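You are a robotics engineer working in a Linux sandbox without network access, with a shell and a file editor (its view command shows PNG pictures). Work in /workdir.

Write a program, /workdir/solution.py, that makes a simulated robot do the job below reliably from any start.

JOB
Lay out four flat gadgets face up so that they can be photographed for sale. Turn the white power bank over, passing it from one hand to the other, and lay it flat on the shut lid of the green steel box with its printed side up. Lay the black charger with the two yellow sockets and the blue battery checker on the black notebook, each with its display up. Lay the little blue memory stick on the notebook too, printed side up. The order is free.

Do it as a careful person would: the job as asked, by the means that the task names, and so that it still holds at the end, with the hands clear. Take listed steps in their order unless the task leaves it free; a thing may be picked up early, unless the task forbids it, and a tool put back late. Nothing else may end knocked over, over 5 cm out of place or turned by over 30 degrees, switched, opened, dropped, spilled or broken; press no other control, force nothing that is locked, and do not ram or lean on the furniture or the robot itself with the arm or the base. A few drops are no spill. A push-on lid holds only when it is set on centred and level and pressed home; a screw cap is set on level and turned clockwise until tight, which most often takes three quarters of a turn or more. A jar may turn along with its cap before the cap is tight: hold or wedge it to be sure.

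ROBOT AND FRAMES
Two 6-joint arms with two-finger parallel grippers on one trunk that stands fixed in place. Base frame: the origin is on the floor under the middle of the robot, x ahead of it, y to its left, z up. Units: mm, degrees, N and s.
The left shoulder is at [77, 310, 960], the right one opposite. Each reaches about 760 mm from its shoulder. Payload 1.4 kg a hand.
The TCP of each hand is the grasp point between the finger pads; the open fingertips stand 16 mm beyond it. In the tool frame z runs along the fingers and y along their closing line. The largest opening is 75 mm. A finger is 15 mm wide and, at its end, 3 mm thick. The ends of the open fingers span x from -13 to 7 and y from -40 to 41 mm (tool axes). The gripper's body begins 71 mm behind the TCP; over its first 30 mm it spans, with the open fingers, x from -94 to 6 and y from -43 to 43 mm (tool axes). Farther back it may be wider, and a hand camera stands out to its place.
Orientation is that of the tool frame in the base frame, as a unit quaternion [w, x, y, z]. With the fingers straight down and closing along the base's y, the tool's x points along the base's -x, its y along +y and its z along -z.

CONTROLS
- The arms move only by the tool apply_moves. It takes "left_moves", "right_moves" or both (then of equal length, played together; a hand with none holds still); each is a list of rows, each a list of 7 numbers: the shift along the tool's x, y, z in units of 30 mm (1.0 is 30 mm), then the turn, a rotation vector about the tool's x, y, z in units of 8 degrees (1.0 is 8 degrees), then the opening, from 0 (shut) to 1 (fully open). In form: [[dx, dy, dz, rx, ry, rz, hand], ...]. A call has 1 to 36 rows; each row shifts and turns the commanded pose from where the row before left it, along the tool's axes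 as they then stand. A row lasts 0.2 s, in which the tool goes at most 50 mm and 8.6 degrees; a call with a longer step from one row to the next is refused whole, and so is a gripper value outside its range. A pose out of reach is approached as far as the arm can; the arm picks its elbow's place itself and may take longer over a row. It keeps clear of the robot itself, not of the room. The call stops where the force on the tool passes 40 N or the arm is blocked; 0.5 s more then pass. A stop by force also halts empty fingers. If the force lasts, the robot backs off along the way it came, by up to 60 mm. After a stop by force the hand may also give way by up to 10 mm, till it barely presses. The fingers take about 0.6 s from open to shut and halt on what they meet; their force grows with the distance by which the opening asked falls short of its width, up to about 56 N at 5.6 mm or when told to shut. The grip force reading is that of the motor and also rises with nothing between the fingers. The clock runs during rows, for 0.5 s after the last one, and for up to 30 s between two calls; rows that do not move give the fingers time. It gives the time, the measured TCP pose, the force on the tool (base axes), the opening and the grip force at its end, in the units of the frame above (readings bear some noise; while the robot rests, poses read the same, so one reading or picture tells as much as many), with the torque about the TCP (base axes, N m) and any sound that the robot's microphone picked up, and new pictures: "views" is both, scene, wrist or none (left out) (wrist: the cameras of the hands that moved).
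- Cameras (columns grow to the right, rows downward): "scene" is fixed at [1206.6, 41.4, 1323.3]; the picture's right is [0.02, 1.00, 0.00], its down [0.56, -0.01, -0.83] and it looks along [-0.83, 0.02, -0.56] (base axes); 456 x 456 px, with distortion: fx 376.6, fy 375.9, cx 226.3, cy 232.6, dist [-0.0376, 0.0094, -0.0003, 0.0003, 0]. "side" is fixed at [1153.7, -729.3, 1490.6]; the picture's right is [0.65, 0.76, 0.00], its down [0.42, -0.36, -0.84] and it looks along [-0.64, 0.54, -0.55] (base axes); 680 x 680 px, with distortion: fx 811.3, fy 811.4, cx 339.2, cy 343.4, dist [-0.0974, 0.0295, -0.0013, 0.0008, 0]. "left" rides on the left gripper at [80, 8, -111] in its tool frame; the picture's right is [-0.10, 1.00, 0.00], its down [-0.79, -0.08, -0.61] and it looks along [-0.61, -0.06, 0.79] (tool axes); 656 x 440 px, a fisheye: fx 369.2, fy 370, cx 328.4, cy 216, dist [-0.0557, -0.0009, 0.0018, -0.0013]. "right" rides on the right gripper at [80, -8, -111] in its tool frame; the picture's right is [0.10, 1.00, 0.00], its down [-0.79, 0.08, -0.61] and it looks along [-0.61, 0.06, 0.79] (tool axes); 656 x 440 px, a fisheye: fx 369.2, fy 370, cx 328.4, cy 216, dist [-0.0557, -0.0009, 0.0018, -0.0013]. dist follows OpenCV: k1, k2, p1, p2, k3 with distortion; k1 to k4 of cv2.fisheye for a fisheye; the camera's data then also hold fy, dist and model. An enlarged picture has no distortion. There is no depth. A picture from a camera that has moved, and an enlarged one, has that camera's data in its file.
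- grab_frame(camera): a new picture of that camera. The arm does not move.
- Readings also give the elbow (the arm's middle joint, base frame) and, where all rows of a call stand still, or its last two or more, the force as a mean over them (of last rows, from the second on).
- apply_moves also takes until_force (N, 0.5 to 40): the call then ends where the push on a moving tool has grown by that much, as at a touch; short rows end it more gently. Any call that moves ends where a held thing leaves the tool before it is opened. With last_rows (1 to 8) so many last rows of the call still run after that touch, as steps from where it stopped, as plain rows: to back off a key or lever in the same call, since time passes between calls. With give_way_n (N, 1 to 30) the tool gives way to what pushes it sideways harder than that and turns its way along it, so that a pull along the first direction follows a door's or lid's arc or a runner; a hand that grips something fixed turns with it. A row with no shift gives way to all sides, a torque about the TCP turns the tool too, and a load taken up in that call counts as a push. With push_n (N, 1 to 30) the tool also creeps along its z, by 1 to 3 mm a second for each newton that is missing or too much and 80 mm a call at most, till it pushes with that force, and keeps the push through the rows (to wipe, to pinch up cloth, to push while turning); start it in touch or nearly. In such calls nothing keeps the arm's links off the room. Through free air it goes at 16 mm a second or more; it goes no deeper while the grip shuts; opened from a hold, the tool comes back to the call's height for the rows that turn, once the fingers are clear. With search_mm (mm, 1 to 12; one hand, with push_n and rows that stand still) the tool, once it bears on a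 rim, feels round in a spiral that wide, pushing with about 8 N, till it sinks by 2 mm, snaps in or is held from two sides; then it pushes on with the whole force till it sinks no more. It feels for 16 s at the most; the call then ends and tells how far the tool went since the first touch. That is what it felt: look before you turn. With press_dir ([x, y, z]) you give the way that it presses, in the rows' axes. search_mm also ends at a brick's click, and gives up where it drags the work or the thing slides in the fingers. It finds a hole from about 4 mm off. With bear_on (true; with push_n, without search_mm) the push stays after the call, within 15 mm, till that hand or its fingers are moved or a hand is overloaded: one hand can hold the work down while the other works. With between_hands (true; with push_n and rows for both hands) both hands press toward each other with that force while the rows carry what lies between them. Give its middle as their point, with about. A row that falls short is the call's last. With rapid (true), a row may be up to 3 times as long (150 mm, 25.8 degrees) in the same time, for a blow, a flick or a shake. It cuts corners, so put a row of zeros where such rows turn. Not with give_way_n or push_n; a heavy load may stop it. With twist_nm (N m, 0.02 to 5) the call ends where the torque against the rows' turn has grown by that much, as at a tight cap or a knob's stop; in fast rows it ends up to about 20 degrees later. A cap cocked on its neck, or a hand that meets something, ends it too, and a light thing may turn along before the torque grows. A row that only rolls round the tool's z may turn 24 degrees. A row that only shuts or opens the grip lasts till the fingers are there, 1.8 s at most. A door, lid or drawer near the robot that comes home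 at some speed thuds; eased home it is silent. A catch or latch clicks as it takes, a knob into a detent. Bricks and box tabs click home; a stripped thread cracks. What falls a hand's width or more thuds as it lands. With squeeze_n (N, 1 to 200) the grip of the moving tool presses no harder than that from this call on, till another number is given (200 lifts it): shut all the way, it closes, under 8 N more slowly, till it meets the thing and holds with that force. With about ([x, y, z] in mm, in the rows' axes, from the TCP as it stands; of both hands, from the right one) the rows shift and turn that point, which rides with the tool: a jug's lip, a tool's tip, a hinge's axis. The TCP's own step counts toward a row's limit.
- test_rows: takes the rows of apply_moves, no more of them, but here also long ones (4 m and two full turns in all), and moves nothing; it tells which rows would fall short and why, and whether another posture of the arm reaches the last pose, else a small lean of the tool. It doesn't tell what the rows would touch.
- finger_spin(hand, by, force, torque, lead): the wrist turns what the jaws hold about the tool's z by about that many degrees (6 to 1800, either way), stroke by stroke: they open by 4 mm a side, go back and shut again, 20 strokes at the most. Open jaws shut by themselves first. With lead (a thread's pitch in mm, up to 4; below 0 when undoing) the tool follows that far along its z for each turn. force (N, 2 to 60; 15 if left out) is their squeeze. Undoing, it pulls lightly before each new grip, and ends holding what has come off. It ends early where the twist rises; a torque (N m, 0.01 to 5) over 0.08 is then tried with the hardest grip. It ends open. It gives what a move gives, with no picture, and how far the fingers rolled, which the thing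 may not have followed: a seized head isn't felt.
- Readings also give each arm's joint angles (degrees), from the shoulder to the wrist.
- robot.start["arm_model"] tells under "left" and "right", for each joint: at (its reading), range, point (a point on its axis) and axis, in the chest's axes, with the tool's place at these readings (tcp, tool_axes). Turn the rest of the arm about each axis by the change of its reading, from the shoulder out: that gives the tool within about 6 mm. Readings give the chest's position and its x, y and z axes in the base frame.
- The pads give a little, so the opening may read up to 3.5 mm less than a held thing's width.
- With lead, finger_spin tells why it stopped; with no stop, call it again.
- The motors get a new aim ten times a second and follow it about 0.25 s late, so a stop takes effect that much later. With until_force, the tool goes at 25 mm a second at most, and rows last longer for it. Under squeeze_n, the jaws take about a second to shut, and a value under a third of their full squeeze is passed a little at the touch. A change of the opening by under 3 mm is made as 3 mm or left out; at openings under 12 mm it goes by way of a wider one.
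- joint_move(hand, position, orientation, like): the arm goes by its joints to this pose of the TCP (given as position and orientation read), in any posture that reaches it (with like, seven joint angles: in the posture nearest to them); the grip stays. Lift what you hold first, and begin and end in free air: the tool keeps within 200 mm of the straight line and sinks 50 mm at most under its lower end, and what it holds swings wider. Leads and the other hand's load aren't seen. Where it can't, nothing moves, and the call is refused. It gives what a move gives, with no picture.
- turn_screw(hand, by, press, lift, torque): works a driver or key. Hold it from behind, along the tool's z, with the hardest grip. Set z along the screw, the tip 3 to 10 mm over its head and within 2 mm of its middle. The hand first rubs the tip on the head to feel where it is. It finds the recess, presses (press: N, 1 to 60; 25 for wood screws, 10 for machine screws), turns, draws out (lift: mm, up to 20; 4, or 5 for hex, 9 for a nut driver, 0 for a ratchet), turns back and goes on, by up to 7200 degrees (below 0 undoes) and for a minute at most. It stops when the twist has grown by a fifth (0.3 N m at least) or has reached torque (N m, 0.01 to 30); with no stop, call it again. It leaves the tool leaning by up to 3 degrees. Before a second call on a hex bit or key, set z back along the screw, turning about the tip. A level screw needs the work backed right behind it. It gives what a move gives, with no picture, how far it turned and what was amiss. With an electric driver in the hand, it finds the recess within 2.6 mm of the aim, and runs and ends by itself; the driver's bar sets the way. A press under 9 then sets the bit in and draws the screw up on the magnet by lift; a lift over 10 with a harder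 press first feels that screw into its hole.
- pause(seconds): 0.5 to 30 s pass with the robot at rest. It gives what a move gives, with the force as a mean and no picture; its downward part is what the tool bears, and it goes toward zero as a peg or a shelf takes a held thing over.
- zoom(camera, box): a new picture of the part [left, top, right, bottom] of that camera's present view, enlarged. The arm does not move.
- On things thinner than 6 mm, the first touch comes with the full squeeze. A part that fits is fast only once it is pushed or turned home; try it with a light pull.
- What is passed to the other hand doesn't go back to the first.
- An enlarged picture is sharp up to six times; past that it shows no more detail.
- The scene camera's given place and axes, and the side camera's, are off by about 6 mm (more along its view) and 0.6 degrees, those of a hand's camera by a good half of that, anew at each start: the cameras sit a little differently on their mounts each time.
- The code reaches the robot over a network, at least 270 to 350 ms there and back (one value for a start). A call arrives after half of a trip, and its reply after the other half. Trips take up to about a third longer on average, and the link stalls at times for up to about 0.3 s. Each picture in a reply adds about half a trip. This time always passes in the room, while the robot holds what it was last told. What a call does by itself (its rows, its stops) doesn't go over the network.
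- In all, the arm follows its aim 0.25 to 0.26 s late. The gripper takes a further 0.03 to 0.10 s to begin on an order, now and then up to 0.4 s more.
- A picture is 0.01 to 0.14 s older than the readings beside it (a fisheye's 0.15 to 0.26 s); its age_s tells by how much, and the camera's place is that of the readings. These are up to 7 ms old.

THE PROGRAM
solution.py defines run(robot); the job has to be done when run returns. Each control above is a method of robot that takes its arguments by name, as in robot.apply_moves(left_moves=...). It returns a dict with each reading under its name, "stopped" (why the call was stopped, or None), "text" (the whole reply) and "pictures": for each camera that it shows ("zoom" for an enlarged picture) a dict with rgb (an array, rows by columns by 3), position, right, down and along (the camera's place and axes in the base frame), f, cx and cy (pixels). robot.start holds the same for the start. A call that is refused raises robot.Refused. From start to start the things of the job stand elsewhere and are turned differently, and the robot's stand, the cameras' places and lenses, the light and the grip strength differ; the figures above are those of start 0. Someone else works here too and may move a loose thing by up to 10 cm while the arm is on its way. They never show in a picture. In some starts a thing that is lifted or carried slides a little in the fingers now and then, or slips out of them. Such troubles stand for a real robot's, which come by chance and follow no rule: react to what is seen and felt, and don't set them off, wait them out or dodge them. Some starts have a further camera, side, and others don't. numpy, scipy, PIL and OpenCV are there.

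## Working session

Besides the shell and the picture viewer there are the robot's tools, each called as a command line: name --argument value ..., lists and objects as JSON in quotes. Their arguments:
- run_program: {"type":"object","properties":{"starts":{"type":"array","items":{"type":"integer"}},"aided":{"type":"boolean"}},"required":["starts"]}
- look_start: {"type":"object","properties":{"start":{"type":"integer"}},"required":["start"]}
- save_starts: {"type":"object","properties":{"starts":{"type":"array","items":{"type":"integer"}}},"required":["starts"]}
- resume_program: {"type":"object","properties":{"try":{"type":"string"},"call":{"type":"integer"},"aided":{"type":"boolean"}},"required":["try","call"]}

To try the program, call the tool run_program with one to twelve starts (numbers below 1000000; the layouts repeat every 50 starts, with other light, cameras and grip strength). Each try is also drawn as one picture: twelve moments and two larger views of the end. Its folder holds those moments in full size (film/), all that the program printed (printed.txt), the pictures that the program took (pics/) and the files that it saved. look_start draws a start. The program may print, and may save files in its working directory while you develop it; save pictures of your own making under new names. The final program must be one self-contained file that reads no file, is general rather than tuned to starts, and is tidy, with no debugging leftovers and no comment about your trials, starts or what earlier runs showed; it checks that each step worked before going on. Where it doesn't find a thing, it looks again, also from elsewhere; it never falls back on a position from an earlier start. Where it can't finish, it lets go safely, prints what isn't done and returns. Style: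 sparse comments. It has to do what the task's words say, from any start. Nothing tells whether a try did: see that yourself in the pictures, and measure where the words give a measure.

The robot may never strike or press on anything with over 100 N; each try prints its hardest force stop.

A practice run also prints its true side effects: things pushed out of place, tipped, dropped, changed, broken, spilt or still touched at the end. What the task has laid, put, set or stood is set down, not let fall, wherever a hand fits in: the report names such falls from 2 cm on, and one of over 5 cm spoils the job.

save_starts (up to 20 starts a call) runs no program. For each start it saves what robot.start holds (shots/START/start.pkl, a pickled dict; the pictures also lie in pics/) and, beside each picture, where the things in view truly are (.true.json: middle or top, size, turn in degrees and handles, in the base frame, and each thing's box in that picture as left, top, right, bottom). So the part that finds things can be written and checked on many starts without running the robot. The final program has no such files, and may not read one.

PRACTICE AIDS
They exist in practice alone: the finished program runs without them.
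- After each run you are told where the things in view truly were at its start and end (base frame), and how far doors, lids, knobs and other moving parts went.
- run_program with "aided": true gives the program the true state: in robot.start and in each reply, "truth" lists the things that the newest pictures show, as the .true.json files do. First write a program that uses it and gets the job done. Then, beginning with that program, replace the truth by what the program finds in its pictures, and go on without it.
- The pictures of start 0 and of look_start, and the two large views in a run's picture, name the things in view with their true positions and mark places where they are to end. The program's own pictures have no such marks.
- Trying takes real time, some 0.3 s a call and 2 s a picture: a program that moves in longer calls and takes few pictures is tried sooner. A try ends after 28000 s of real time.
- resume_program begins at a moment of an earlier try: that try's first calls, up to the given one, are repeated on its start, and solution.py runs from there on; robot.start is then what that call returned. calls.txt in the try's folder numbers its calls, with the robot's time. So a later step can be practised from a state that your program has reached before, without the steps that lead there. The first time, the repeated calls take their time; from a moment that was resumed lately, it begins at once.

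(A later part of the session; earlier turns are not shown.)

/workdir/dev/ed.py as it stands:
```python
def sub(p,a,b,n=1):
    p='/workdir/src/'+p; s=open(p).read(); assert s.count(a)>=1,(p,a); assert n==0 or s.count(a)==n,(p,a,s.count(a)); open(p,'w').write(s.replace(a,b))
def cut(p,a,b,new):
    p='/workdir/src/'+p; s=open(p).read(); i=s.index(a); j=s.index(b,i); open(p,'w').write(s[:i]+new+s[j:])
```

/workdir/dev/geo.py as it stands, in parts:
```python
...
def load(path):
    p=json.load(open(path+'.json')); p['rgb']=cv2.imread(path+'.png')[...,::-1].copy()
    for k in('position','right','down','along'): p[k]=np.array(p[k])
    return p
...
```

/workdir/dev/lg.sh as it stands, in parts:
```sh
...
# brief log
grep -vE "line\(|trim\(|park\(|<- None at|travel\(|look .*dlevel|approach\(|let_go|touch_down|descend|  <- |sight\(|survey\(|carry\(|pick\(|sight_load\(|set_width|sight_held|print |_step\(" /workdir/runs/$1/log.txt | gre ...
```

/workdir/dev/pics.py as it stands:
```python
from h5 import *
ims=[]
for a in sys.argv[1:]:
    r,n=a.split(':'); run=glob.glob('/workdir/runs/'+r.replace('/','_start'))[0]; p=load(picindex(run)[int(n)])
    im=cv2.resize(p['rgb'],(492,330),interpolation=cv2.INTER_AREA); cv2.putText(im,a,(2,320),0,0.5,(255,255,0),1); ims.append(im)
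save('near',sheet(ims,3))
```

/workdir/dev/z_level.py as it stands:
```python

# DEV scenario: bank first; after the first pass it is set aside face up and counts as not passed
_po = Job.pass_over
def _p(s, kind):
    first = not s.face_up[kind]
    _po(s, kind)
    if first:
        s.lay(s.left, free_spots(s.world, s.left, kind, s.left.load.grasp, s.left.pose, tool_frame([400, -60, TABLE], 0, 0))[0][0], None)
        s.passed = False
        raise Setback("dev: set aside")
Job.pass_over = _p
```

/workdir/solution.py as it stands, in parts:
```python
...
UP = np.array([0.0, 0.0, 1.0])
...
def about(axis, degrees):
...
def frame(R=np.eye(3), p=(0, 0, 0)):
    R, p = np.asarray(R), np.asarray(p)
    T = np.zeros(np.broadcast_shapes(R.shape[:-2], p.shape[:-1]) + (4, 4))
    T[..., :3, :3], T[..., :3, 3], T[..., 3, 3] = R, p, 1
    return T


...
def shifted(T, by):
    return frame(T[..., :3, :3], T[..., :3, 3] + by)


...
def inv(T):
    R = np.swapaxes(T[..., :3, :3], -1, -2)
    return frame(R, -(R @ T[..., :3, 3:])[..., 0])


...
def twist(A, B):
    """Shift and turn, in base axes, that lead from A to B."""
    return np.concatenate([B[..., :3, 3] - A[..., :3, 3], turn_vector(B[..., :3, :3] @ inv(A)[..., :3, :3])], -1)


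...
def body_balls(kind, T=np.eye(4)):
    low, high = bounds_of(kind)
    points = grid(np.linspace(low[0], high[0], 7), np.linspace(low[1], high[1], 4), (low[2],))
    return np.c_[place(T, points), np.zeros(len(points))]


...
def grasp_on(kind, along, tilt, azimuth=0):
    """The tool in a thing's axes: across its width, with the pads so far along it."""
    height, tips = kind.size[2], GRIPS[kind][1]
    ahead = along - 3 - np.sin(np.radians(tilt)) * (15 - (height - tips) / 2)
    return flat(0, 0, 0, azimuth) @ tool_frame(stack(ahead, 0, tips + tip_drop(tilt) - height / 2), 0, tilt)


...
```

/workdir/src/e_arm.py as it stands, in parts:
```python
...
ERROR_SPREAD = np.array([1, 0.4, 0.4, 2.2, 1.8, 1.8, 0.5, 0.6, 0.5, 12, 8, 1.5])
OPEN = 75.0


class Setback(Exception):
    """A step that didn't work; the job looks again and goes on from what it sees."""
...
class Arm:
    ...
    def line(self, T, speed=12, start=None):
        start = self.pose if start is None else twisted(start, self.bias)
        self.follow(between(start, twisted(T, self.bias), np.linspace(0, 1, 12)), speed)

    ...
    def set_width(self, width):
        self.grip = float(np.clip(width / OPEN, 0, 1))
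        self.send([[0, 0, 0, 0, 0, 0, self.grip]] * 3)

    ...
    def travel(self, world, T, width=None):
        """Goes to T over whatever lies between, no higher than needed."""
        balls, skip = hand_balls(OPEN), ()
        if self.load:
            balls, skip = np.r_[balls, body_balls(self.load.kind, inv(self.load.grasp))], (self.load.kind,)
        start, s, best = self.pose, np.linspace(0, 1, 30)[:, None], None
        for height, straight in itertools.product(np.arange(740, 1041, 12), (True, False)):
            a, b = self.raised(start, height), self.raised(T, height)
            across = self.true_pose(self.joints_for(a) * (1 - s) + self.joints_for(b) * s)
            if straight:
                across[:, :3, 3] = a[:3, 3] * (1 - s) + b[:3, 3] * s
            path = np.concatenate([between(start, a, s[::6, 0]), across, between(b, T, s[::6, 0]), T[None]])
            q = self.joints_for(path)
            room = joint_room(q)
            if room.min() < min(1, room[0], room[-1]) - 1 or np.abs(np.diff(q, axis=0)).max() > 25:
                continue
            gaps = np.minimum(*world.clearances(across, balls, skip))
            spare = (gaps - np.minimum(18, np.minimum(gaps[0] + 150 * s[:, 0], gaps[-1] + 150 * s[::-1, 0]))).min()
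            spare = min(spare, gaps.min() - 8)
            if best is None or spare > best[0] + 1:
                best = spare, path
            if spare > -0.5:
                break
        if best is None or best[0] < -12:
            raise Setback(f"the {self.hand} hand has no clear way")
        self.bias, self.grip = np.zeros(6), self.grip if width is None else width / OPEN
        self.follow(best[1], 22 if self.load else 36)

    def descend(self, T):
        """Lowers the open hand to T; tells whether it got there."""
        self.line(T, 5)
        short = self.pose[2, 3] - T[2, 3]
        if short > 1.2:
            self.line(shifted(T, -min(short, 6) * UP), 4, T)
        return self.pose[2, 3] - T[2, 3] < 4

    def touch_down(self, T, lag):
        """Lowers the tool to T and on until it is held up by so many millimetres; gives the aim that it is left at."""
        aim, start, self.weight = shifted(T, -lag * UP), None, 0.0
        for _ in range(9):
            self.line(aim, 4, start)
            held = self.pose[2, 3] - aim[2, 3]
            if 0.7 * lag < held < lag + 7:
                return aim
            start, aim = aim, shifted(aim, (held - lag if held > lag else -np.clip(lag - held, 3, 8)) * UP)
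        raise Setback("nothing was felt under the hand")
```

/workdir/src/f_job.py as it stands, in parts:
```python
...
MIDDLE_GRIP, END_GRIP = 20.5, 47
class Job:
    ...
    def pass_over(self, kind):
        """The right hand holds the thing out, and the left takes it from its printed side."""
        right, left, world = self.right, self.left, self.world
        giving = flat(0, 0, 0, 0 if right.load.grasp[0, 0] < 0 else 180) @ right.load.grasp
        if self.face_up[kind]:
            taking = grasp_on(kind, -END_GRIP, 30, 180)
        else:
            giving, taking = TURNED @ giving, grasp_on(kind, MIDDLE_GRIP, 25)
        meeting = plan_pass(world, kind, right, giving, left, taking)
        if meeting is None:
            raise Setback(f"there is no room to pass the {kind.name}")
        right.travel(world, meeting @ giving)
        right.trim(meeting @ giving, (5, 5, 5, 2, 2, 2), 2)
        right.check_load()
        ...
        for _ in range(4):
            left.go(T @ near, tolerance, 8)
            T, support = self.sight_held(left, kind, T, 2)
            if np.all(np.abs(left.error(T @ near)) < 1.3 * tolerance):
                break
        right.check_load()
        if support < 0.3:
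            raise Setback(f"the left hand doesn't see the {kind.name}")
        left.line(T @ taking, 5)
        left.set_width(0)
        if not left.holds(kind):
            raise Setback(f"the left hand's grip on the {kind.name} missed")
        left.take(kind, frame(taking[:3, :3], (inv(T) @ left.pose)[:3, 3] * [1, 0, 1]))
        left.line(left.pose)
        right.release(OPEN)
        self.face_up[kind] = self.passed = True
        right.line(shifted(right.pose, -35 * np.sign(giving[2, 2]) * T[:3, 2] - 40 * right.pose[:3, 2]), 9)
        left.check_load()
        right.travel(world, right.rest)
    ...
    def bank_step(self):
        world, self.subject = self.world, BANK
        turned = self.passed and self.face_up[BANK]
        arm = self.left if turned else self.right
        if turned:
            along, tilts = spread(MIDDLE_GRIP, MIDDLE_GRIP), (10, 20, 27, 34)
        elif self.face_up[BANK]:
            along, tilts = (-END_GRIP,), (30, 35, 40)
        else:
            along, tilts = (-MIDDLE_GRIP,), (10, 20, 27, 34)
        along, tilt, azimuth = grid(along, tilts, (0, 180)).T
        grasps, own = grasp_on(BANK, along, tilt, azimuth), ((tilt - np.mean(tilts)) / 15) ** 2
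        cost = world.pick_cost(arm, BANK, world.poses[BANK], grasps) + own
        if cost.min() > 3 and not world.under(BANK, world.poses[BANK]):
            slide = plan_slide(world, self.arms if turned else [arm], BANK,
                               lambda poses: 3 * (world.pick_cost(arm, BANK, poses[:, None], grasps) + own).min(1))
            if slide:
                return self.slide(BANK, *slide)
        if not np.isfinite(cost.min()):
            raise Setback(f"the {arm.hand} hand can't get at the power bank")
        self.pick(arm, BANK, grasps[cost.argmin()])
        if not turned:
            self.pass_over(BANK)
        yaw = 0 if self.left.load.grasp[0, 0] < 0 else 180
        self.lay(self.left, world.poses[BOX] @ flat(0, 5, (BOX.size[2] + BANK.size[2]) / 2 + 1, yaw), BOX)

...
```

View /workdir/v/near.png

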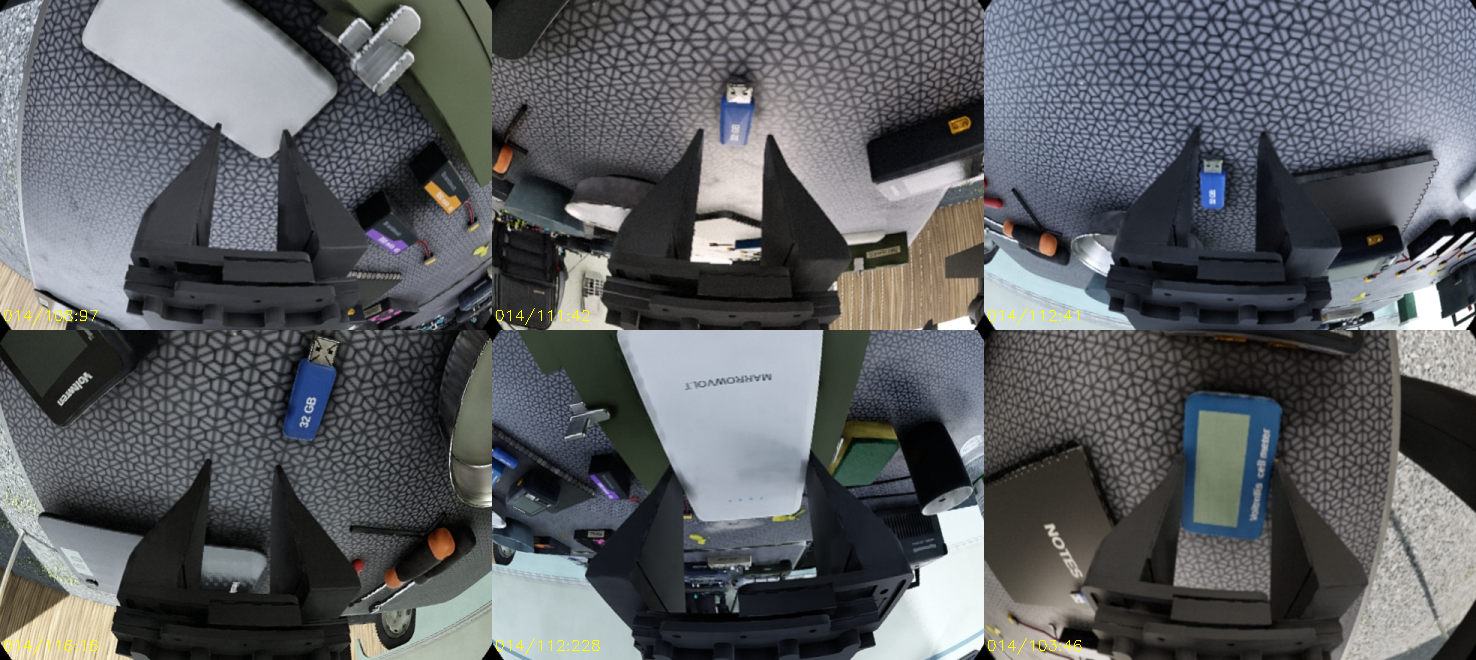

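```bash
cd /workdir/dev; python3 pics.py 016/152:176 016/152:180 016/152:206 016/150:170 016/154:193 016/157:166
```

```text
(no output)
```

View /workdir/v/near.png

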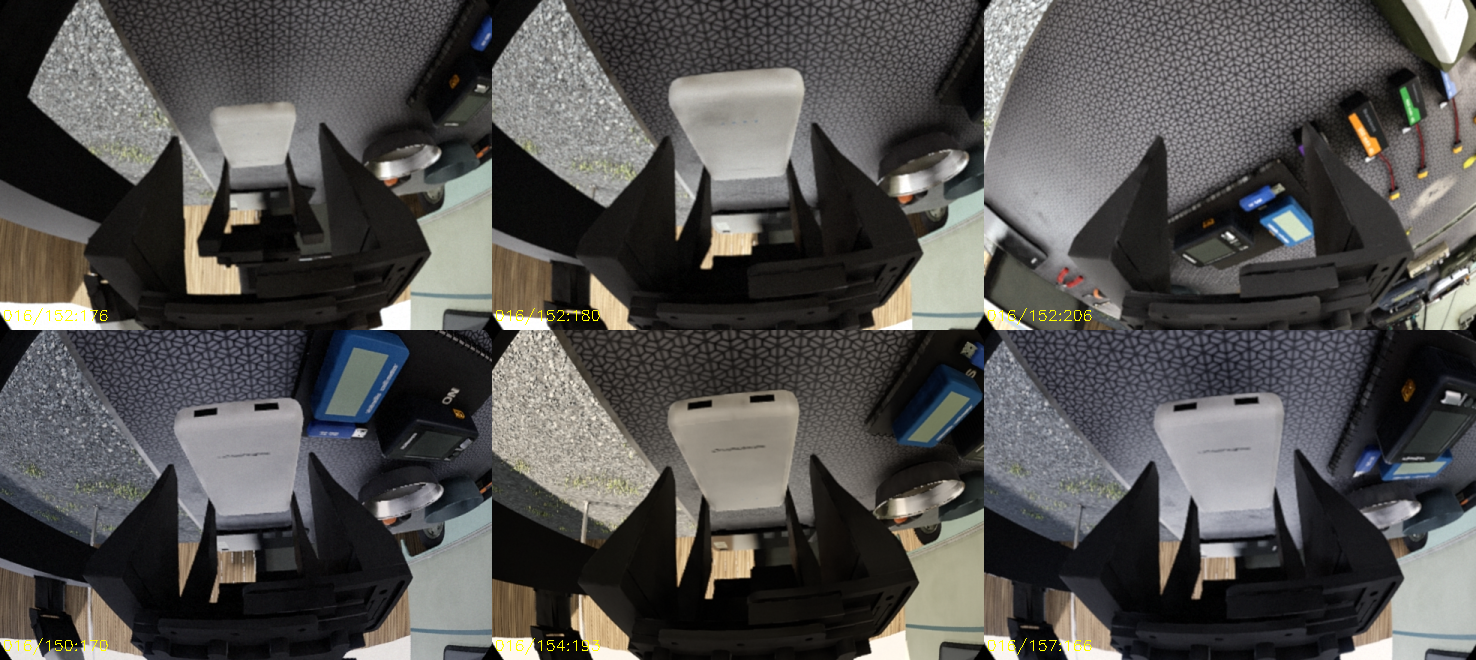

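```bash
cd /workdir && cat > /tmp/e5.py <<'EOF'
import sys; sys.path.insert(0,'/workdir/dev')
from ed import *
cut('e_arm.py','    def descend(self','    def touch_down(','''    def descend(self, T, up=UP):
        """Lowers the open hand to T; tells whether it got there."""
        self.line(T, 5)
        short = twist(T, self.pose)[:3] @ up
        if short > 1.2:
            self.line(shifted(T, -min(short, 6) * up), 4, T)
        return twist(T, self.pose)[:3] @ up < 4

''')
sub('e_arm.py','''            balls, skip = np.r_[balls, body_balls(self.load.kind, inv(self.load.grasp))], (self.load.kind,)
''','''            sagging = [body_balls(self.load.kind, about_tool @ inv(self.load.grasp))
                       for about_tool in frame(about(1, np.array([-SAG, SAG])))]
            balls, skip = np.concatenate([balls, *sagging]), (self.load.kind,)
''')
sub('e_arm.py','OPEN = 75.0\n','OPEN = 75.0\nSAG = 10.0   # degrees by which a load may have tipped in the fingers\n')
sub('f_job.py','''        left.line(T @ taking, 5)
        left.set_width(0)
''','''        if not left.descend(T @ taking, T[:3, 2]):
            raise Setback(f"the left hand's fingers don't get round the {kind.name}")
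        left.set_width(0)
''')
sub('f_job.py','grasp_on(kind, -END_GRIP, 30, 180)','grasp_on(kind, -1.5 * MIDDLE_GRIP, 36, 180)')
sub('f_job.py','(-END_GRIP,), (30, 35, 40)','(-END_GRIP,), (40, 45)')
EOF
python3 /tmp/e5.py && dev/mk.sh && cat dev/z_level.py >> solution.py
```

```text
1829 solution.py
```

run_program --starts '[152,153,155,156,159]'

```text
start 152: the program ran to its end; ended at 320 s after 201 calls; force stops 1, the hardest at 40 N; side effects: none; picture: runs/017_start152/film.png
truly, at the start (base frame, mm): power bank middle [379.0, 92.0, 728.0], turned 87.0 degrees; battery box lid middle [369.0, 248.0, 792.0], turned to -0.0 degrees (shut 0.0, open 105.0); black dual charger middle [305.0, -196.0, 736.0], turned 160.0 degrees; notebook middle [591.0, -62.0, 726.0], turned -1.0 degrees; blue battery checker middle [263.0, -33.0, 729.0], turned -123.0 degrees; usb stick middle [372.0, -377.0, 724.0], turned 150.0 degrees; battery box catch middle [370.0, 167.0, 799.0], turned to 0.0 degrees (shut 0.0, open 90.0); green steel battery box middle [370.0, 244.0, 757.0], turned 0.0 degrees; dual charger start key middle [271.0, -178.0, 753.0], slid to -0.0 (shut 0.0, open 2.0); dual charger store key middle [275.0, -169.0, 753.0], slid to -0.0 (shut 0.0, open 2.0); dual charger current roller middle [264.0, -196.0, 751.0], turned to -0.0 degrees (shut 0.0, open 360.0); dual charger right socket middle [302.0, -164.0, 734.0], slid to -0.0 (shut 0.0, open 0.0); battery checker socket middle [243.0, -19.0, 729.0], slid to -0.0 (shut 0.0, open 0.0); dual charger left socket middle [329.0, -173.0, 734.0], slid to -0.0 (shut 0.0, open 0.0); orange flight battery middle [551.0, 148.0, 733.0], turned 1.0 degrees; purple flight battery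 middle [551.0, 82.0, 733.0], turned -4.0 degrees
truly, at the end (base frame, mm): power bank middle [368.0, 253.0, 801.0], turned 90.0 degrees; battery box lid middle [370.0, 248.0, 792.0], turned to -0.0 degrees (shut 0.0, open 105.0); black dual charger middle [568.0, -100.0, 749.0], turned 88.0 degrees; notebook middle [591.0, -62.0, 726.0], turned -1.0 degrees; blue battery checker middle [616.0, -1.0, 742.0], turned -1.0 degrees; usb stick middle [547.0, -1.0, 737.0], turned 88.0 degrees; battery box catch middle [371.0, 167.0, 799.0], turned to 0.0 degrees (shut 0.0, open 90.0); green steel battery box middle [371.0, 244.0, 757.0], turned 0.0 degrees; kitchen scale middle [330.0, -550.0, 729.0], turned -90.0 degrees; kitchen scale tare button middle [244.0, -605.0, 739.0], slid to -0.0 (shut 0.0, open 2.0); blue flight battery middle [551.0, 278.0, 733.0], turned 3.0 degrees; green flight battery middle [551.0, 212.0, 733.0], turned -2.0 degrees; sponge middle [535.0, 400.0, 736.0]; steel parts dish middle [555.0, -285.0, 741.0], turned -90.0 degrees; orange flight battery middle [551.0, 148.0, 733.0], turned 1.0 degrees; mug middle [535.0, 510.0, 767.0], turned 30.0 degrees
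truly, parts that move: battery box lid turns from 0 (shut) to 105 (open) degrees: -0 at the start, -0 to -0 on the way, -0 at the end; battery box catch turns from 0 (shut) to 90 (open) degrees: 0 at the start, 0 to 0 on the way, 0 at the end; dual charger start key slides from 0 (shut) to 2 (open) mm: -0 at the start, -0 to -0 on the way, -0 at the end; dual charger store key slides from 0 (shut) to 2 (open) mm: -0 at the start, -0 to -0 on the way, -0 at the end; dual charger current roller turns from 0 (shut) to 360 (open) degrees: -0 at the start, -0 to -0 on the way, -0 at the end; dual charger right socket slides from 0 (shut) to 0 (open) mm: -0 at the start, -0 to 0.3 on the way, -0 at the end; battery checker socket slides from 0 (shut) to 0 (open) mm: -0 at the start, -0 to 0.3 on the way, -0 at the end; dual charger left socket slides from 0 (shut) to 0 (open) mm: -0 at the start, -0 to 0.3 on the way, -0 at the end
Setback: the checker isn't where it was
Setback: dev: set aside
Setback: the left arm was stopped: stopped in row 1 (left hand): the force on the tool passed its limit at 40 N (the readings are from after the stop); the commanded pose is now the measured one
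Done: all four things lie in their places.
calls 201 t 316

start 153: the program ran to its end; ended at 406 s after 250 calls; force stops 0; side effects: none; picture: runs/017_start153/film.png
truly, at the start (base frame, mm): power bank middle [429.0, 142.0, 728.0], turned 87.0 degrees; battery box lid middle [419.0, 298.0, 792.0], turned to -0.0 degrees (shut 0.0, open 105.0); black dual charger middle [353.0, -165.0, 736.0], turned 167.0 degrees; notebook middle [577.0, -16.0, 726.0], turned 93.0 degrees; blue battery checker middle [385.0, -64.0, 729.0], turned -104.0 degrees; usb stick middle [502.0, -332.0, 724.0], turned -87.0 degrees; dual charger start key middle [317.0, -151.0, 753.0], slid to -0.0 (shut 0.0, open 2.0); dual charger store key middle [319.0, -142.0, 753.0], slid to -0.0 (shut 0.0, open 2.0); dual charger current roller middle [313.0, -170.0, 751.0], turned to -0.0 degrees (shut 0.0, open 360.0); dual charger left socket middle [374.0, -140.0, 734.0], slid to -0.0 (shut 0.0, open 0.0); dual charger right socket middle [346.0, -133.0, 734.0], slid to -0.0 (shut 0.0, open 0.0); battery checker socket middle [361.0, -58.0, 729.0], slid to -0.0 (shut 0.0, open 0.0); steel parts dish middle [605.0, -235.0, 741.0], turned -90.0 degrees; green steel battery box middle [420.0, 294.0, 757.0], turned 0.0 degrees; battery box catch middle [420.0, 217.0, 799.0], turned to 0.0 degrees (shut 0.0, open 90.0); kitchen scale middle [380.0, -500.0, 729.0], turned -90.0 degrees
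truly, at the end (base frame, mm): power bank middle [412.0, 303.0, 801.0], turned -89.0 degrees; battery box lid middle [419.0, 298.0, 792.0], turned to -0.0 degrees (shut 0.0, open 105.0); black dual charger middle [606.0, -37.0, 749.0], turned -178.0 degrees; notebook middle [577.0, -16.0, 726.0], turned 93.0 degrees; blue battery checker middle [511.0, -35.0, 742.0], turned 93.0 degrees; usb stick middle [515.0, 34.0, 737.0], turned 4.0 degrees; battery box catch middle [420.0, 217.0, 799.0], turned to 0.0 degrees (shut 0.0, open 90.0); green steel battery box middle [420.0, 294.0, 757.0], turned 0.0 degrees; kitchen scale middle [380.0, -500.0, 729.0], turned -90.0 degrees; kitchen scale tare button middle [294.0, -555.0, 739.0], slid to -0.0 (shut 0.0, open 2.0); blue flight battery middle [601.0, 328.0, 733.0], turned 3.0 degrees; green flight battery middle [601.0, 262.0, 733.0], turned -2.0 degrees
truly, parts that move: battery box lid turns from 0 (shut) to 105 (open) degrees: -0 at the start, -0 to -0 on the way, -0 at the end; dual charger start key slides from 0 (shut) to 2 (open) mm: -0 at the start, -0 to -0 on the way, -0 at the end; dual charger store key slides from 0 (shut) to 2 (open) mm: -0 at the start, -0 to -0 on the way, -0 at the end; dual charger current roller turns from 0 (shut) to 360 (open) degrees: -0 at the start, -0 to -0 on the way, -0 at the end; dual charger left socket slides from 0 (shut) to 0 (open) mm: -0 at the start, -0 to 0.3 on the way, -0 at the end; dual charger right socket slides from 0 (shut) to 0 (open) mm: -0 at the start, -0 to 0.3 on the way, -0 at the end; battery checker socket slides from 0 (shut) to 0 (open) mm: -0 at the start, -0 to 0.3 on the way, -0 at the end; battery box catch turns from 0 (shut) to 90 (open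) degrees: 0 at the start, 0 to 0 on the way, 0 at the end
Setback: the checker isn't where it was
Setback: dev: set aside
Setback: the power bank isn't where it was
Done: all four things lie in their places.
calls 250 t 402

start 155: the program ran to its end; ended at 353 s after 232 calls; force stops 0; side effects: none; picture: runs/017_start155/film.png
truly, at the start (base frame, mm): power bank middle [379.0, 42.0, 728.0], turned 87.0 degrees; battery box lid middle [369.0, 198.0, 792.0], turned to -0.0 degrees (shut 0.0, open 105.0); black dual charger middle [257.0, -255.0, 736.0], turned -48.0 degrees; notebook middle [476.0, -105.0, 726.0], turned -81.0 degrees; blue battery checker middle [291.0, -136.0, 729.0], turned 16.0 degrees; usb stick middle [394.0, -320.0, 724.0], turned 95.0 degrees; battery box catch middle [370.0, 117.0, 799.0], turned to 0.0 degrees (shut 0.0, open 90.0); dual charger current roller middle [293.0, -274.0, 751.0], turned to -0.0 degrees (shut 0.0, open 360.0); dual charger start key middle [278.0, -287.0, 753.0], slid to -0.0 (shut 0.0, open 2.0); dual charger store key middle [271.0, -293.0, 753.0], slid to -0.0 (shut 0.0, open 2.0); dual charger power inlet middle [292.0, -250.0, 734.0], slid to -0.0 (shut 0.0, open 0.0); battery checker socket middle [298.0, -160.0, 729.0], slid to -0.0 (shut 0.0, open 0.0); green steel battery box middle [370.0, 194.0, 757.0], turned 0.0 degrees; steel parts dish middle [555.0, -335.0, 741.0], turned -90.0 degrees; orange flight battery middle [551.0, 98.0, 733.0], turned 1.0 degrees; purple flight battery middle [551.0, 32.0, 733.0], turned -4.0 degrees
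truly, at the end (base frame, mm): power bank middle [369.0, 203.0, 801.0], turned 90.0 degrees; battery box lid middle [369.0, 198.0, 792.0], turned to -0.0 degrees (shut 0.0, open 105.0); black dual charger middle [448.0, -136.0, 749.0], turned 9.0 degrees; notebook middle [476.0, -105.0, 726.0], turned -81.0 degrees; blue battery checker middle [535.0, -89.0, 742.0], turned -81.0 degrees; usb stick middle [424.0, -69.0, 737.0], turned 10.0 degrees; green steel battery box middle [370.0, 194.0, 757.0], turned 0.0 degrees; battery box catch middle [370.0, 117.0, 799.0], turned to 0.0 degrees (shut 0.0, open 90.0); dual charger store key middle [488.0, -145.0, 766.0], slid to -0.0 (shut 0.0, open 2.0); dual charger start key middle [487.0, -135.0, 766.0], slid to -0.0 (shut 0.0, open 2.0); dual charger current roller middle [484.0, -116.0, 764.0], turned to -0.0 degrees (shut 0.0, open 360.0); dual charger power inlet middle [463.0, -104.0, 747.0], slid to -0.0 (shut 0.0, open 0.0); sponge middle [535.0, 350.0, 736.0]; mug middle [535.0, 460.0, 767.0], turned 30.0 degrees; blue flight battery middle [551.0, 228.0, 733.0], turned 3.0 degrees; steel parts dish middle [555.0, -335.0, 741.0], turned -90.0 degrees
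truly, parts that move: battery box lid turns from 0 (shut) to 105 (open) degrees: -0 at the start, -0 to -0 on the way, -0 at the end; battery box catch turns from 0 (shut) to 90 (open) degrees: 0 at the start, 0 to 0 on the way, 0 at the end; dual charger current roller turns from 0 (shut) to 360 (open) degrees: -0 at the start, -0 to -0 on the way, -0 at the end; dual charger start key slides from 0 (shut) to 2 (open) mm: -0 at the start, -0 to -0 on the way, -0 at the end; dual charger store key slides from 0 (shut) to 2 (open) mm: -0 at the start, -0 to -0 on the way, -0 at the end; dual charger power inlet slides from 0 (shut) to 0 (open) mm: -0 at the start, -0 to -0 on the way, -0 at the end; battery checker socket slides from 0 (shut) to 0 (open) mm: -0 at the start, -0 to 0.3 on the way, -0 at the end; dual charger right socket slides from 0 (shut) to 0 (open) mm: -0 at the start, -0 to -0 on the way, -0 at the end
Setback: dev: set aside
Done: all four things lie in their places.
calls 232 t 349

start 156: the program ran to its end; ended at 1136 s after 814 calls; force stops 0; side effects: none; picture: runs/017_start156/film.png
truly, at the start (base frame, mm): power bank middle [429.0, 92.0, 728.0], turned 87.0 degrees; battery box lid middle [419.0, 248.0, 792.0], turned to -0.0 degrees (shut 0.0, open 105.0); black dual charger middle [367.0, -241.0, 736.0], turned -58.0 degrees; notebook middle [576.0, -83.0, 726.0], turned -7.0 degrees; blue battery checker middle [345.0, -81.0, 729.0], turned 19.0 degrees; usb stick middle [478.0, -392.0, 724.0], turned -24.0 degrees; dual charger start key middle [382.0, -276.0, 753.0], slid to -0.0 (shut 0.0, open 2.0); dual charger store key middle [374.0, -281.0, 753.0], slid to -0.0 (shut 0.0, open 2.0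); dual charger current roller middle [399.0, -266.0, 751.0], turned to -0.0 degrees (shut 0.0, open 360.0); dual charger left socket middle [334.0, -244.0, 734.0], slid to -0.0 (shut 0.0, open 0.0); dual charger right socket middle [349.0, -268.0, 734.0], slid to -0.0 (shut 0.0, open 0.0); dual charger power inlet middle [402.0, -242.0, 734.0], slid to -0.0 (shut 0.0, open 0.0); battery checker socket middle [353.0, -104.0, 729.0], slid to -0.0 (shut 0.0, open 0.0); mug middle [585.0, 510.0, 767.0], turned 30.0 degrees; water bottle middle [585.0, 630.0, 826.0], turned -90.0 degrees; steel parts dish middle [605.0, -285.0, 741.0], turned -90.0 degrees
truly, at the end (base frame, mm): power bank middle [429.0, 92.0, 728.0], turned 87.0 degrees; battery box lid middle [419.0, 248.0, 792.0], turned to -0.0 degrees (shut 0.0, open 105.0); black dual charger middle [585.0, -35.0, 749.0], turned -6.0 degrees; notebook middle [582.0, -83.0, 726.0], turned -5.0 degrees; blue battery checker middle [589.0, -132.0, 742.0], turned -96.0 degrees; usb stick middle [533.0, -126.0, 737.0], turned 84.0 degrees; battery box catch middle [420.0, 167.0, 799.0], turned to 0.0 degrees (shut 0.0, open 90.0); green steel battery box middle [420.0, 244.0, 757.0], turned 0.0 degrees; kitchen scale middle [380.0, -550.0, 729.0], turned -90.0 degrees; kitchen scale tare button middle [294.0, -605.0, 739.0], slid to -0.0 (shut 0.0, open 2.0); battery checker socket middle [565.0, -129.0, 742.0], slid to -0.0 (shut 0.0, open 0.0); blue flight battery middle [601.0, 278.0, 733.0], turned 3.0 degrees; steel parts dish middle [605.0, -285.0, 741.0], turned -90.0 degrees; sponge middle [585.0, 400.0, 736.0]
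truly, parts that move: battery box lid turns from 0 (shut) to 105 (open) degrees: -0 at the start, -0 to -0 on the way, -0 at the end; dual charger start key slides from 0 (shut) to 2 (open) mm: -0 at the start, -0 to -0 on the way, -0 at the end; dual charger store key slides from 0 (shut) to 2 (open) mm: -0 at the start, -0 to -0 on the way, -0 at the end; dual charger current roller turns from 0 (shut) to 360 (open) degrees: -0 at the start, -0 to -0 on the way, -0 at the end; dual charger left socket slides from 0 (shut) to 0 (open) mm: -0 at the start, -0 to -0 on the way, -0 at the end; dual charger right socket slides from 0 (shut) to 0 (open) mm: -0 at the start, -0 to -0 on the way, -0 at the end; dual charger power inlet slides from 0 (shut) to 0 (open) mm: -0 at the start, -0 to -0 on the way, -0 at the end; battery checker socket slides from 0 (shut) to 0 (open) mm: -0 at the start, -0 to 0.3 on the way, -0 at the end
Setback: the grip on the memory stick missed
Not done: the memory stick lies face down; the power bank doesn't lie on the box
calls 814 t 1136

start 159: the program ran to its end; ended at 319 s after 198 calls; force stops 0; side effects: none; picture: runs/017_start159/film.png
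truly, at the start (base frame, mm): power bank middle [429.0, 92.0, 728.0], turned 87.0 degrees; battery box lid middle [419.0, 248.0, 792.0], turned to -0.0 degrees (shut 0.0, open 105.0); black dual charger middle [312.0, -221.0, 736.0], turned -80.0 degrees; notebook middle [553.0, -85.0, 726.0], turned -84.0 degrees; blue battery checker middle [370.0, 12.0, 729.0], turned 169.0 degrees; usb stick middle [479.0, -401.0, 724.0], turned -25.0 degrees; battery box catch middle [420.0, 167.0, 799.0], turned to 0.0 degrees (shut 0.0, open 90.0); battery checker socket middle [375.0, 36.0, 729.0], slid to -0.0 (shut 0.0, open 0.0); dual charger store key middle [304.0, -261.0, 753.0], slid to -0.0 (shut 0.0, open 2.0); dual charger start key middle [313.0, -259.0, 753.0], slid to -0.0 (shut 0.0, open 2.0); dual charger current roller middle [332.0, -256.0, 751.0], turned to -0.0 degrees (shut 0.0, open 360.0); dual charger power inlet middle [344.0, -235.0, 734.0], slid to -0.0 (shut 0.0, open 0.0); green steel battery box middle [420.0, 244.0, 757.0], turned 0.0 degrees; purple flight battery middle [601.0, 82.0, 733.0], turned -4.0 degrees; orange flight battery middle [601.0, 148.0, 733.0], turned 1.0 degrees; green flight battery middle [601.0, 212.0, 733.0], turned -2.0 degrees
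truly, at the end (base frame, mm): power bank middle [410.0, 255.0, 801.0], turned -90.0 degrees; battery box lid middle [419.0, 248.0, 792.0], turned to -0.0 degrees (shut 0.0, open 105.0); black dual charger middle [588.0, -74.0, 749.0], turned 6.0 degrees; notebook middle [553.0, -85.0, 726.0], turned -84.0 degrees; blue battery checker middle [490.0, -79.0, 742.0], turned 95.0 degrees; usb stick middle [507.0, -145.0, 737.0], turned 6.0 degrees; battery box catch middle [420.0, 167.0, 799.0], turned to 0.0 degrees (shut 0.0, open 90.0); green steel battery box middle [420.0, 244.0, 757.0], turned 0.0 degrees; kitchen scale middle [380.0, -550.0, 729.0], turned -90.0 degrees; kitchen scale tare button middle [294.0, -605.0, 739.0], slid to -0.0 (shut 0.0, open 2.0); battery checker socket middle [515.0, -77.0, 742.0], slid to -0.0 (shut 0.0, open 0.0); blue flight battery middle [601.0, 278.0, 733.0], turned 3.0 degrees; sponge middle [585.0, 400.0, 736.0]; green flight battery middle [601.0, 212.0, 733.0], turned -2.0 degrees
truly, parts that move: battery box lid turns from 0 (shut) to 105 (open) degrees: -0 at the start, -0 to -0 on the way, -0 at the end; battery box catch turns from 0 (shut) to 90 (open) degrees: 0 at the start, 0 to 0 on the way, 0 at the end; battery checker socket slides from 0 (shut) to 0 (open) mm: -0 at the start, -0 to 0.3 on the way, -0 at the end; dual charger store key slides from 0 (shut) to 2 (open) mm: -0 at the start, -0 to -0 on the way, -0 at the end; dual charger start key slides from 0 (shut) to 2 (open) mm: -0 at the start, -0 to -0 on the way, -0 at the end; dual charger current roller turns from 0 (shut) to 360 (open) degrees: -0 at the start, -0 to -0 on the way, -0 at the end; dual charger power inlet slides from 0 (shut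) to 0 (open) mm: -0 at the start, -0 to -0 on the way, -0 at the end; kitchen scale tare button slides from 0 (shut) to 2 (open) mm: -0 at the start, -0 to -0 on the way, -0 at the end
Setback: dev: set aside
Done: all four things lie in their places.
calls 198 t 313
```

```bash
cd /workdir && grep -E "print mem|missed|survey\(|stick\[" runs/017_start156/log.txt | grep -v "survey(" | sed -E 's/^ *([0-9]+) +[0-9.]+ +/\1 /; s/<- None.*(stick\[[^]]*\]).*/\1/' | head -24 | cut -c1-100; grep -B16 -m1 "missed" runs/017_start156/log.txt | sed -E 's/^ *([0-9]+) +[0-9.]+ +/\1 /' | cut -c1-170;  for s in 152 153 155 159; do sed -n '/dev: set aside/,$p' runs/017_start$s/log.txt | sed -n '/pass_over/,$p' | grep -E "plan_pass|, 5\) ->|set_width\(left, 0|SLID|STOPPED" | sed -E 's/^ *([0-9]+) +[0-9.]+ +/\1 /' | cut -c1-150; done
```

```text
17 print memory stick 0.136
17 stick[468.0 -399.9 724.5 y-24.4]
42 print memory stick -0.090
42 stick[473.1 -387.5 724.5 y161.0]
67 print memory stick -0.091
67 stick[473.2 -387.6 724.5 y160.7]
91 print memory stick 0.152
91 stick[523.6 -144.0 737.5 y-96.3]
116 print memory stick 0.150
116 stick[525.1 -141.0 737.5 y84.4]
142 print memory stick 0.156
142 stick[522.0 -143.4 737.5 y84.1]
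151 !! pick: Setback the grip on the memory stick missed
151 !! gadget_step: Setback the grip on the memory stick missed
165 print memory stick 0.157
165 stick[528.0 -101.2 737.5 y47.9]
189 print memory stick 0.166
189 stick[529.9 -123.1 737.5 y86.4]
215 print memory stick 0.156
215 stick[531.1 -125.7 737.5 y84.3]
245 print memory stick 0.160
245 stick[530.8 -125.3 737.5 y85.7]
273 print memory stick 0.162
273 stick[530.8 -124.4 737.5 y84.7]
145 sight(right, memory stick, True)
146 look right dlevel [ 0.3  0.1  0.  -0. ]
146 settle memory stick [522.0 -143.4 737.5 y84.2] -> ([526.7 -131.0 737.5 y-97.2], 0.41)
146 <- 0.00 [522.0 -143.4 737.5 y82.8] hand <518.1 -141.7 763.1 az-95.7 t-0.1 r-0.7> res [-2.1  0.6  0.4  0.   0.  -0.1]
147 line(right, <522.4 -140.4 765.0 az-97.2 t-0.0 r0.0>, 12) -> None at <523.8 -141.9 767.6 az-96.7 t0.2 r0.1> w34.0 F[-6.6 -1.8  0.9]
147 trim(right, <522.4 -140.4 765.0 az-97.2 t-0.0 r0.0>, [3.  2.3 3.  1.2 1.2 1.2], 4) -> None [ 1.2 -1.6  2.6  0.1 -0.2  0.5]
147 sight(right, memory stick, True)
148 look right dlevel [-0.2 -0.  -0.   0.1]
148 settle memory stick [522.0 -143.4 737.5 y82.8] -> ([523.5 -130.7 737.5 y-97.3], 0.43)
148 <- 0.00 [522.0 -143.4 737.5 y82.7] hand <524.1 -141.9 767.4 az-96.6 t0.2 r0.1> res [-1.6  0.4  0.2 -0.  -0.  -0. ]
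148 <- <522.4 -140.4 750.0 az-97.3 t-0.0 r0.0> 
148 descend(right, <522.4 -140.4 750.0 az-97.3 t-0.0 r0.0>)
149 line(right, <522.4 -140.4 750.0 az-97.3 t-0.0 r0.0>, 5) -> None at <521.3 -141.6 749.0 az-96.7 t-0.1 r-0.3> w34.0 F[-6.7 -1.6  1.9]
149 <- True at <521.3 -141.6 749.0 az-96.7 t-0.1 r-0.3> w34.0 F[-6.7 -1.6  1.9]
150 set_width(right, 0) -> None at <522.7 -142.2 748.4 az-97.1 t-0.0 r-0.0> w0.0 F[ 0.  -0.5  1.6]
151 set_width(right, 34) -> None at <516.7 -141.7 748.8 az-96.9 t-0.1 r-1.5> w34.0 F[-0.5 -0.9  2.9]
151 !! pick: Setback the grip on the memory stick missed
171 plan_pass(power bank, right, <-56.8 0.0 8.7 az-0.0 t-40.0 r0.0>, left, <38.3 -0.0 9.4 az180.0 t-36.0 r0.0>) -> [320.0 -100.0 770.0 y90.0] 
179 line(left, <317.3 -63.9 777.8 az-90.0 t-36.5 r-0.2>, 5) -> None at <317.6 -63.5 777.5 az-90.1 t-36.5 r-0.6> w75.1 F[-0.4  0.7  1.1]
180 set_width(left, 0) -> None at <317.8 -63.6 777.0 az-89.9 t-36.3 r-0.4> w67.7 F[1.6 0.6 1.1]
190 STOPPED stopped in row 1 (left hand): the force on the tool passed its limit at 40 N (the readings are from after the stop); the commanded pose is
220 plan_pass(power bank, right, <-53.7 0.0 8.0 az-0.0 t-40.0 r0.0>, left, <38.3 -0.0 9.4 az180.0 t-36.0 r0.0>) -> [400.0 -140.0 770.0 y90.0] 
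229 line(left, <402.0 -108.1 777.2 az-89.7 t-35.6 r0.1>, 5) -> None at <399.4 -107.5 776.2 az-89.9 t-35.1 r0.1> w74.9 F[1.4 0.1 1.4]
230 set_width(left, 0) -> None at <400.2 -107.4 775.4 az-89.9 t-35.3 r0.2> w67.5 F[1.  0.6 1.4]
201 plan_pass(power bank, right, <-53.3 0.0 10.1 az-0.0 t-40.0 r0.0>, left, <38.3 -0.0 9.4 az180.0 t-36.0 r0.0>) -> [320.0 -140.0 790.0 y90.0] 
211 line(left, <321.9 -102.5 796.9 az-90.3 t-37.8 r-0.7>, 5) -> None at <321.7 -101.2 795.8 az-90.3 t-37.7 r-1.1> w75.0 F[0.2 0.2 2.3]
212 set_width(left, 0) -> None at <322.1 -101.1 795.9 az-90.2 t-37.7 r-0.9> w67.6 F[1.2 0.  1.6]
167 plan_pass(power bank, right, <-55.7 0.0 8.9 az-0.0 t-40.0 r0.0>, left, <38.3 -0.0 9.4 az180.0 t-36.0 r0.0>) -> [360.0 -140.0 770.0 y90.0] 
177 line(left, <357.7 -114.1 778.5 az-89.7 t-34.6 r-0.2>, 5) -> None at <357.0 -113.1 777.7 az-89.5 t-34.6 r-0.1> w75.0 F[0.1 0.6 2.2]
178 set_width(left, 0) -> None at <357.5 -113.4 777.3 az-89.6 t-34.5 r0.1> w67.5 F[-0.8  0.8  1.4]
```

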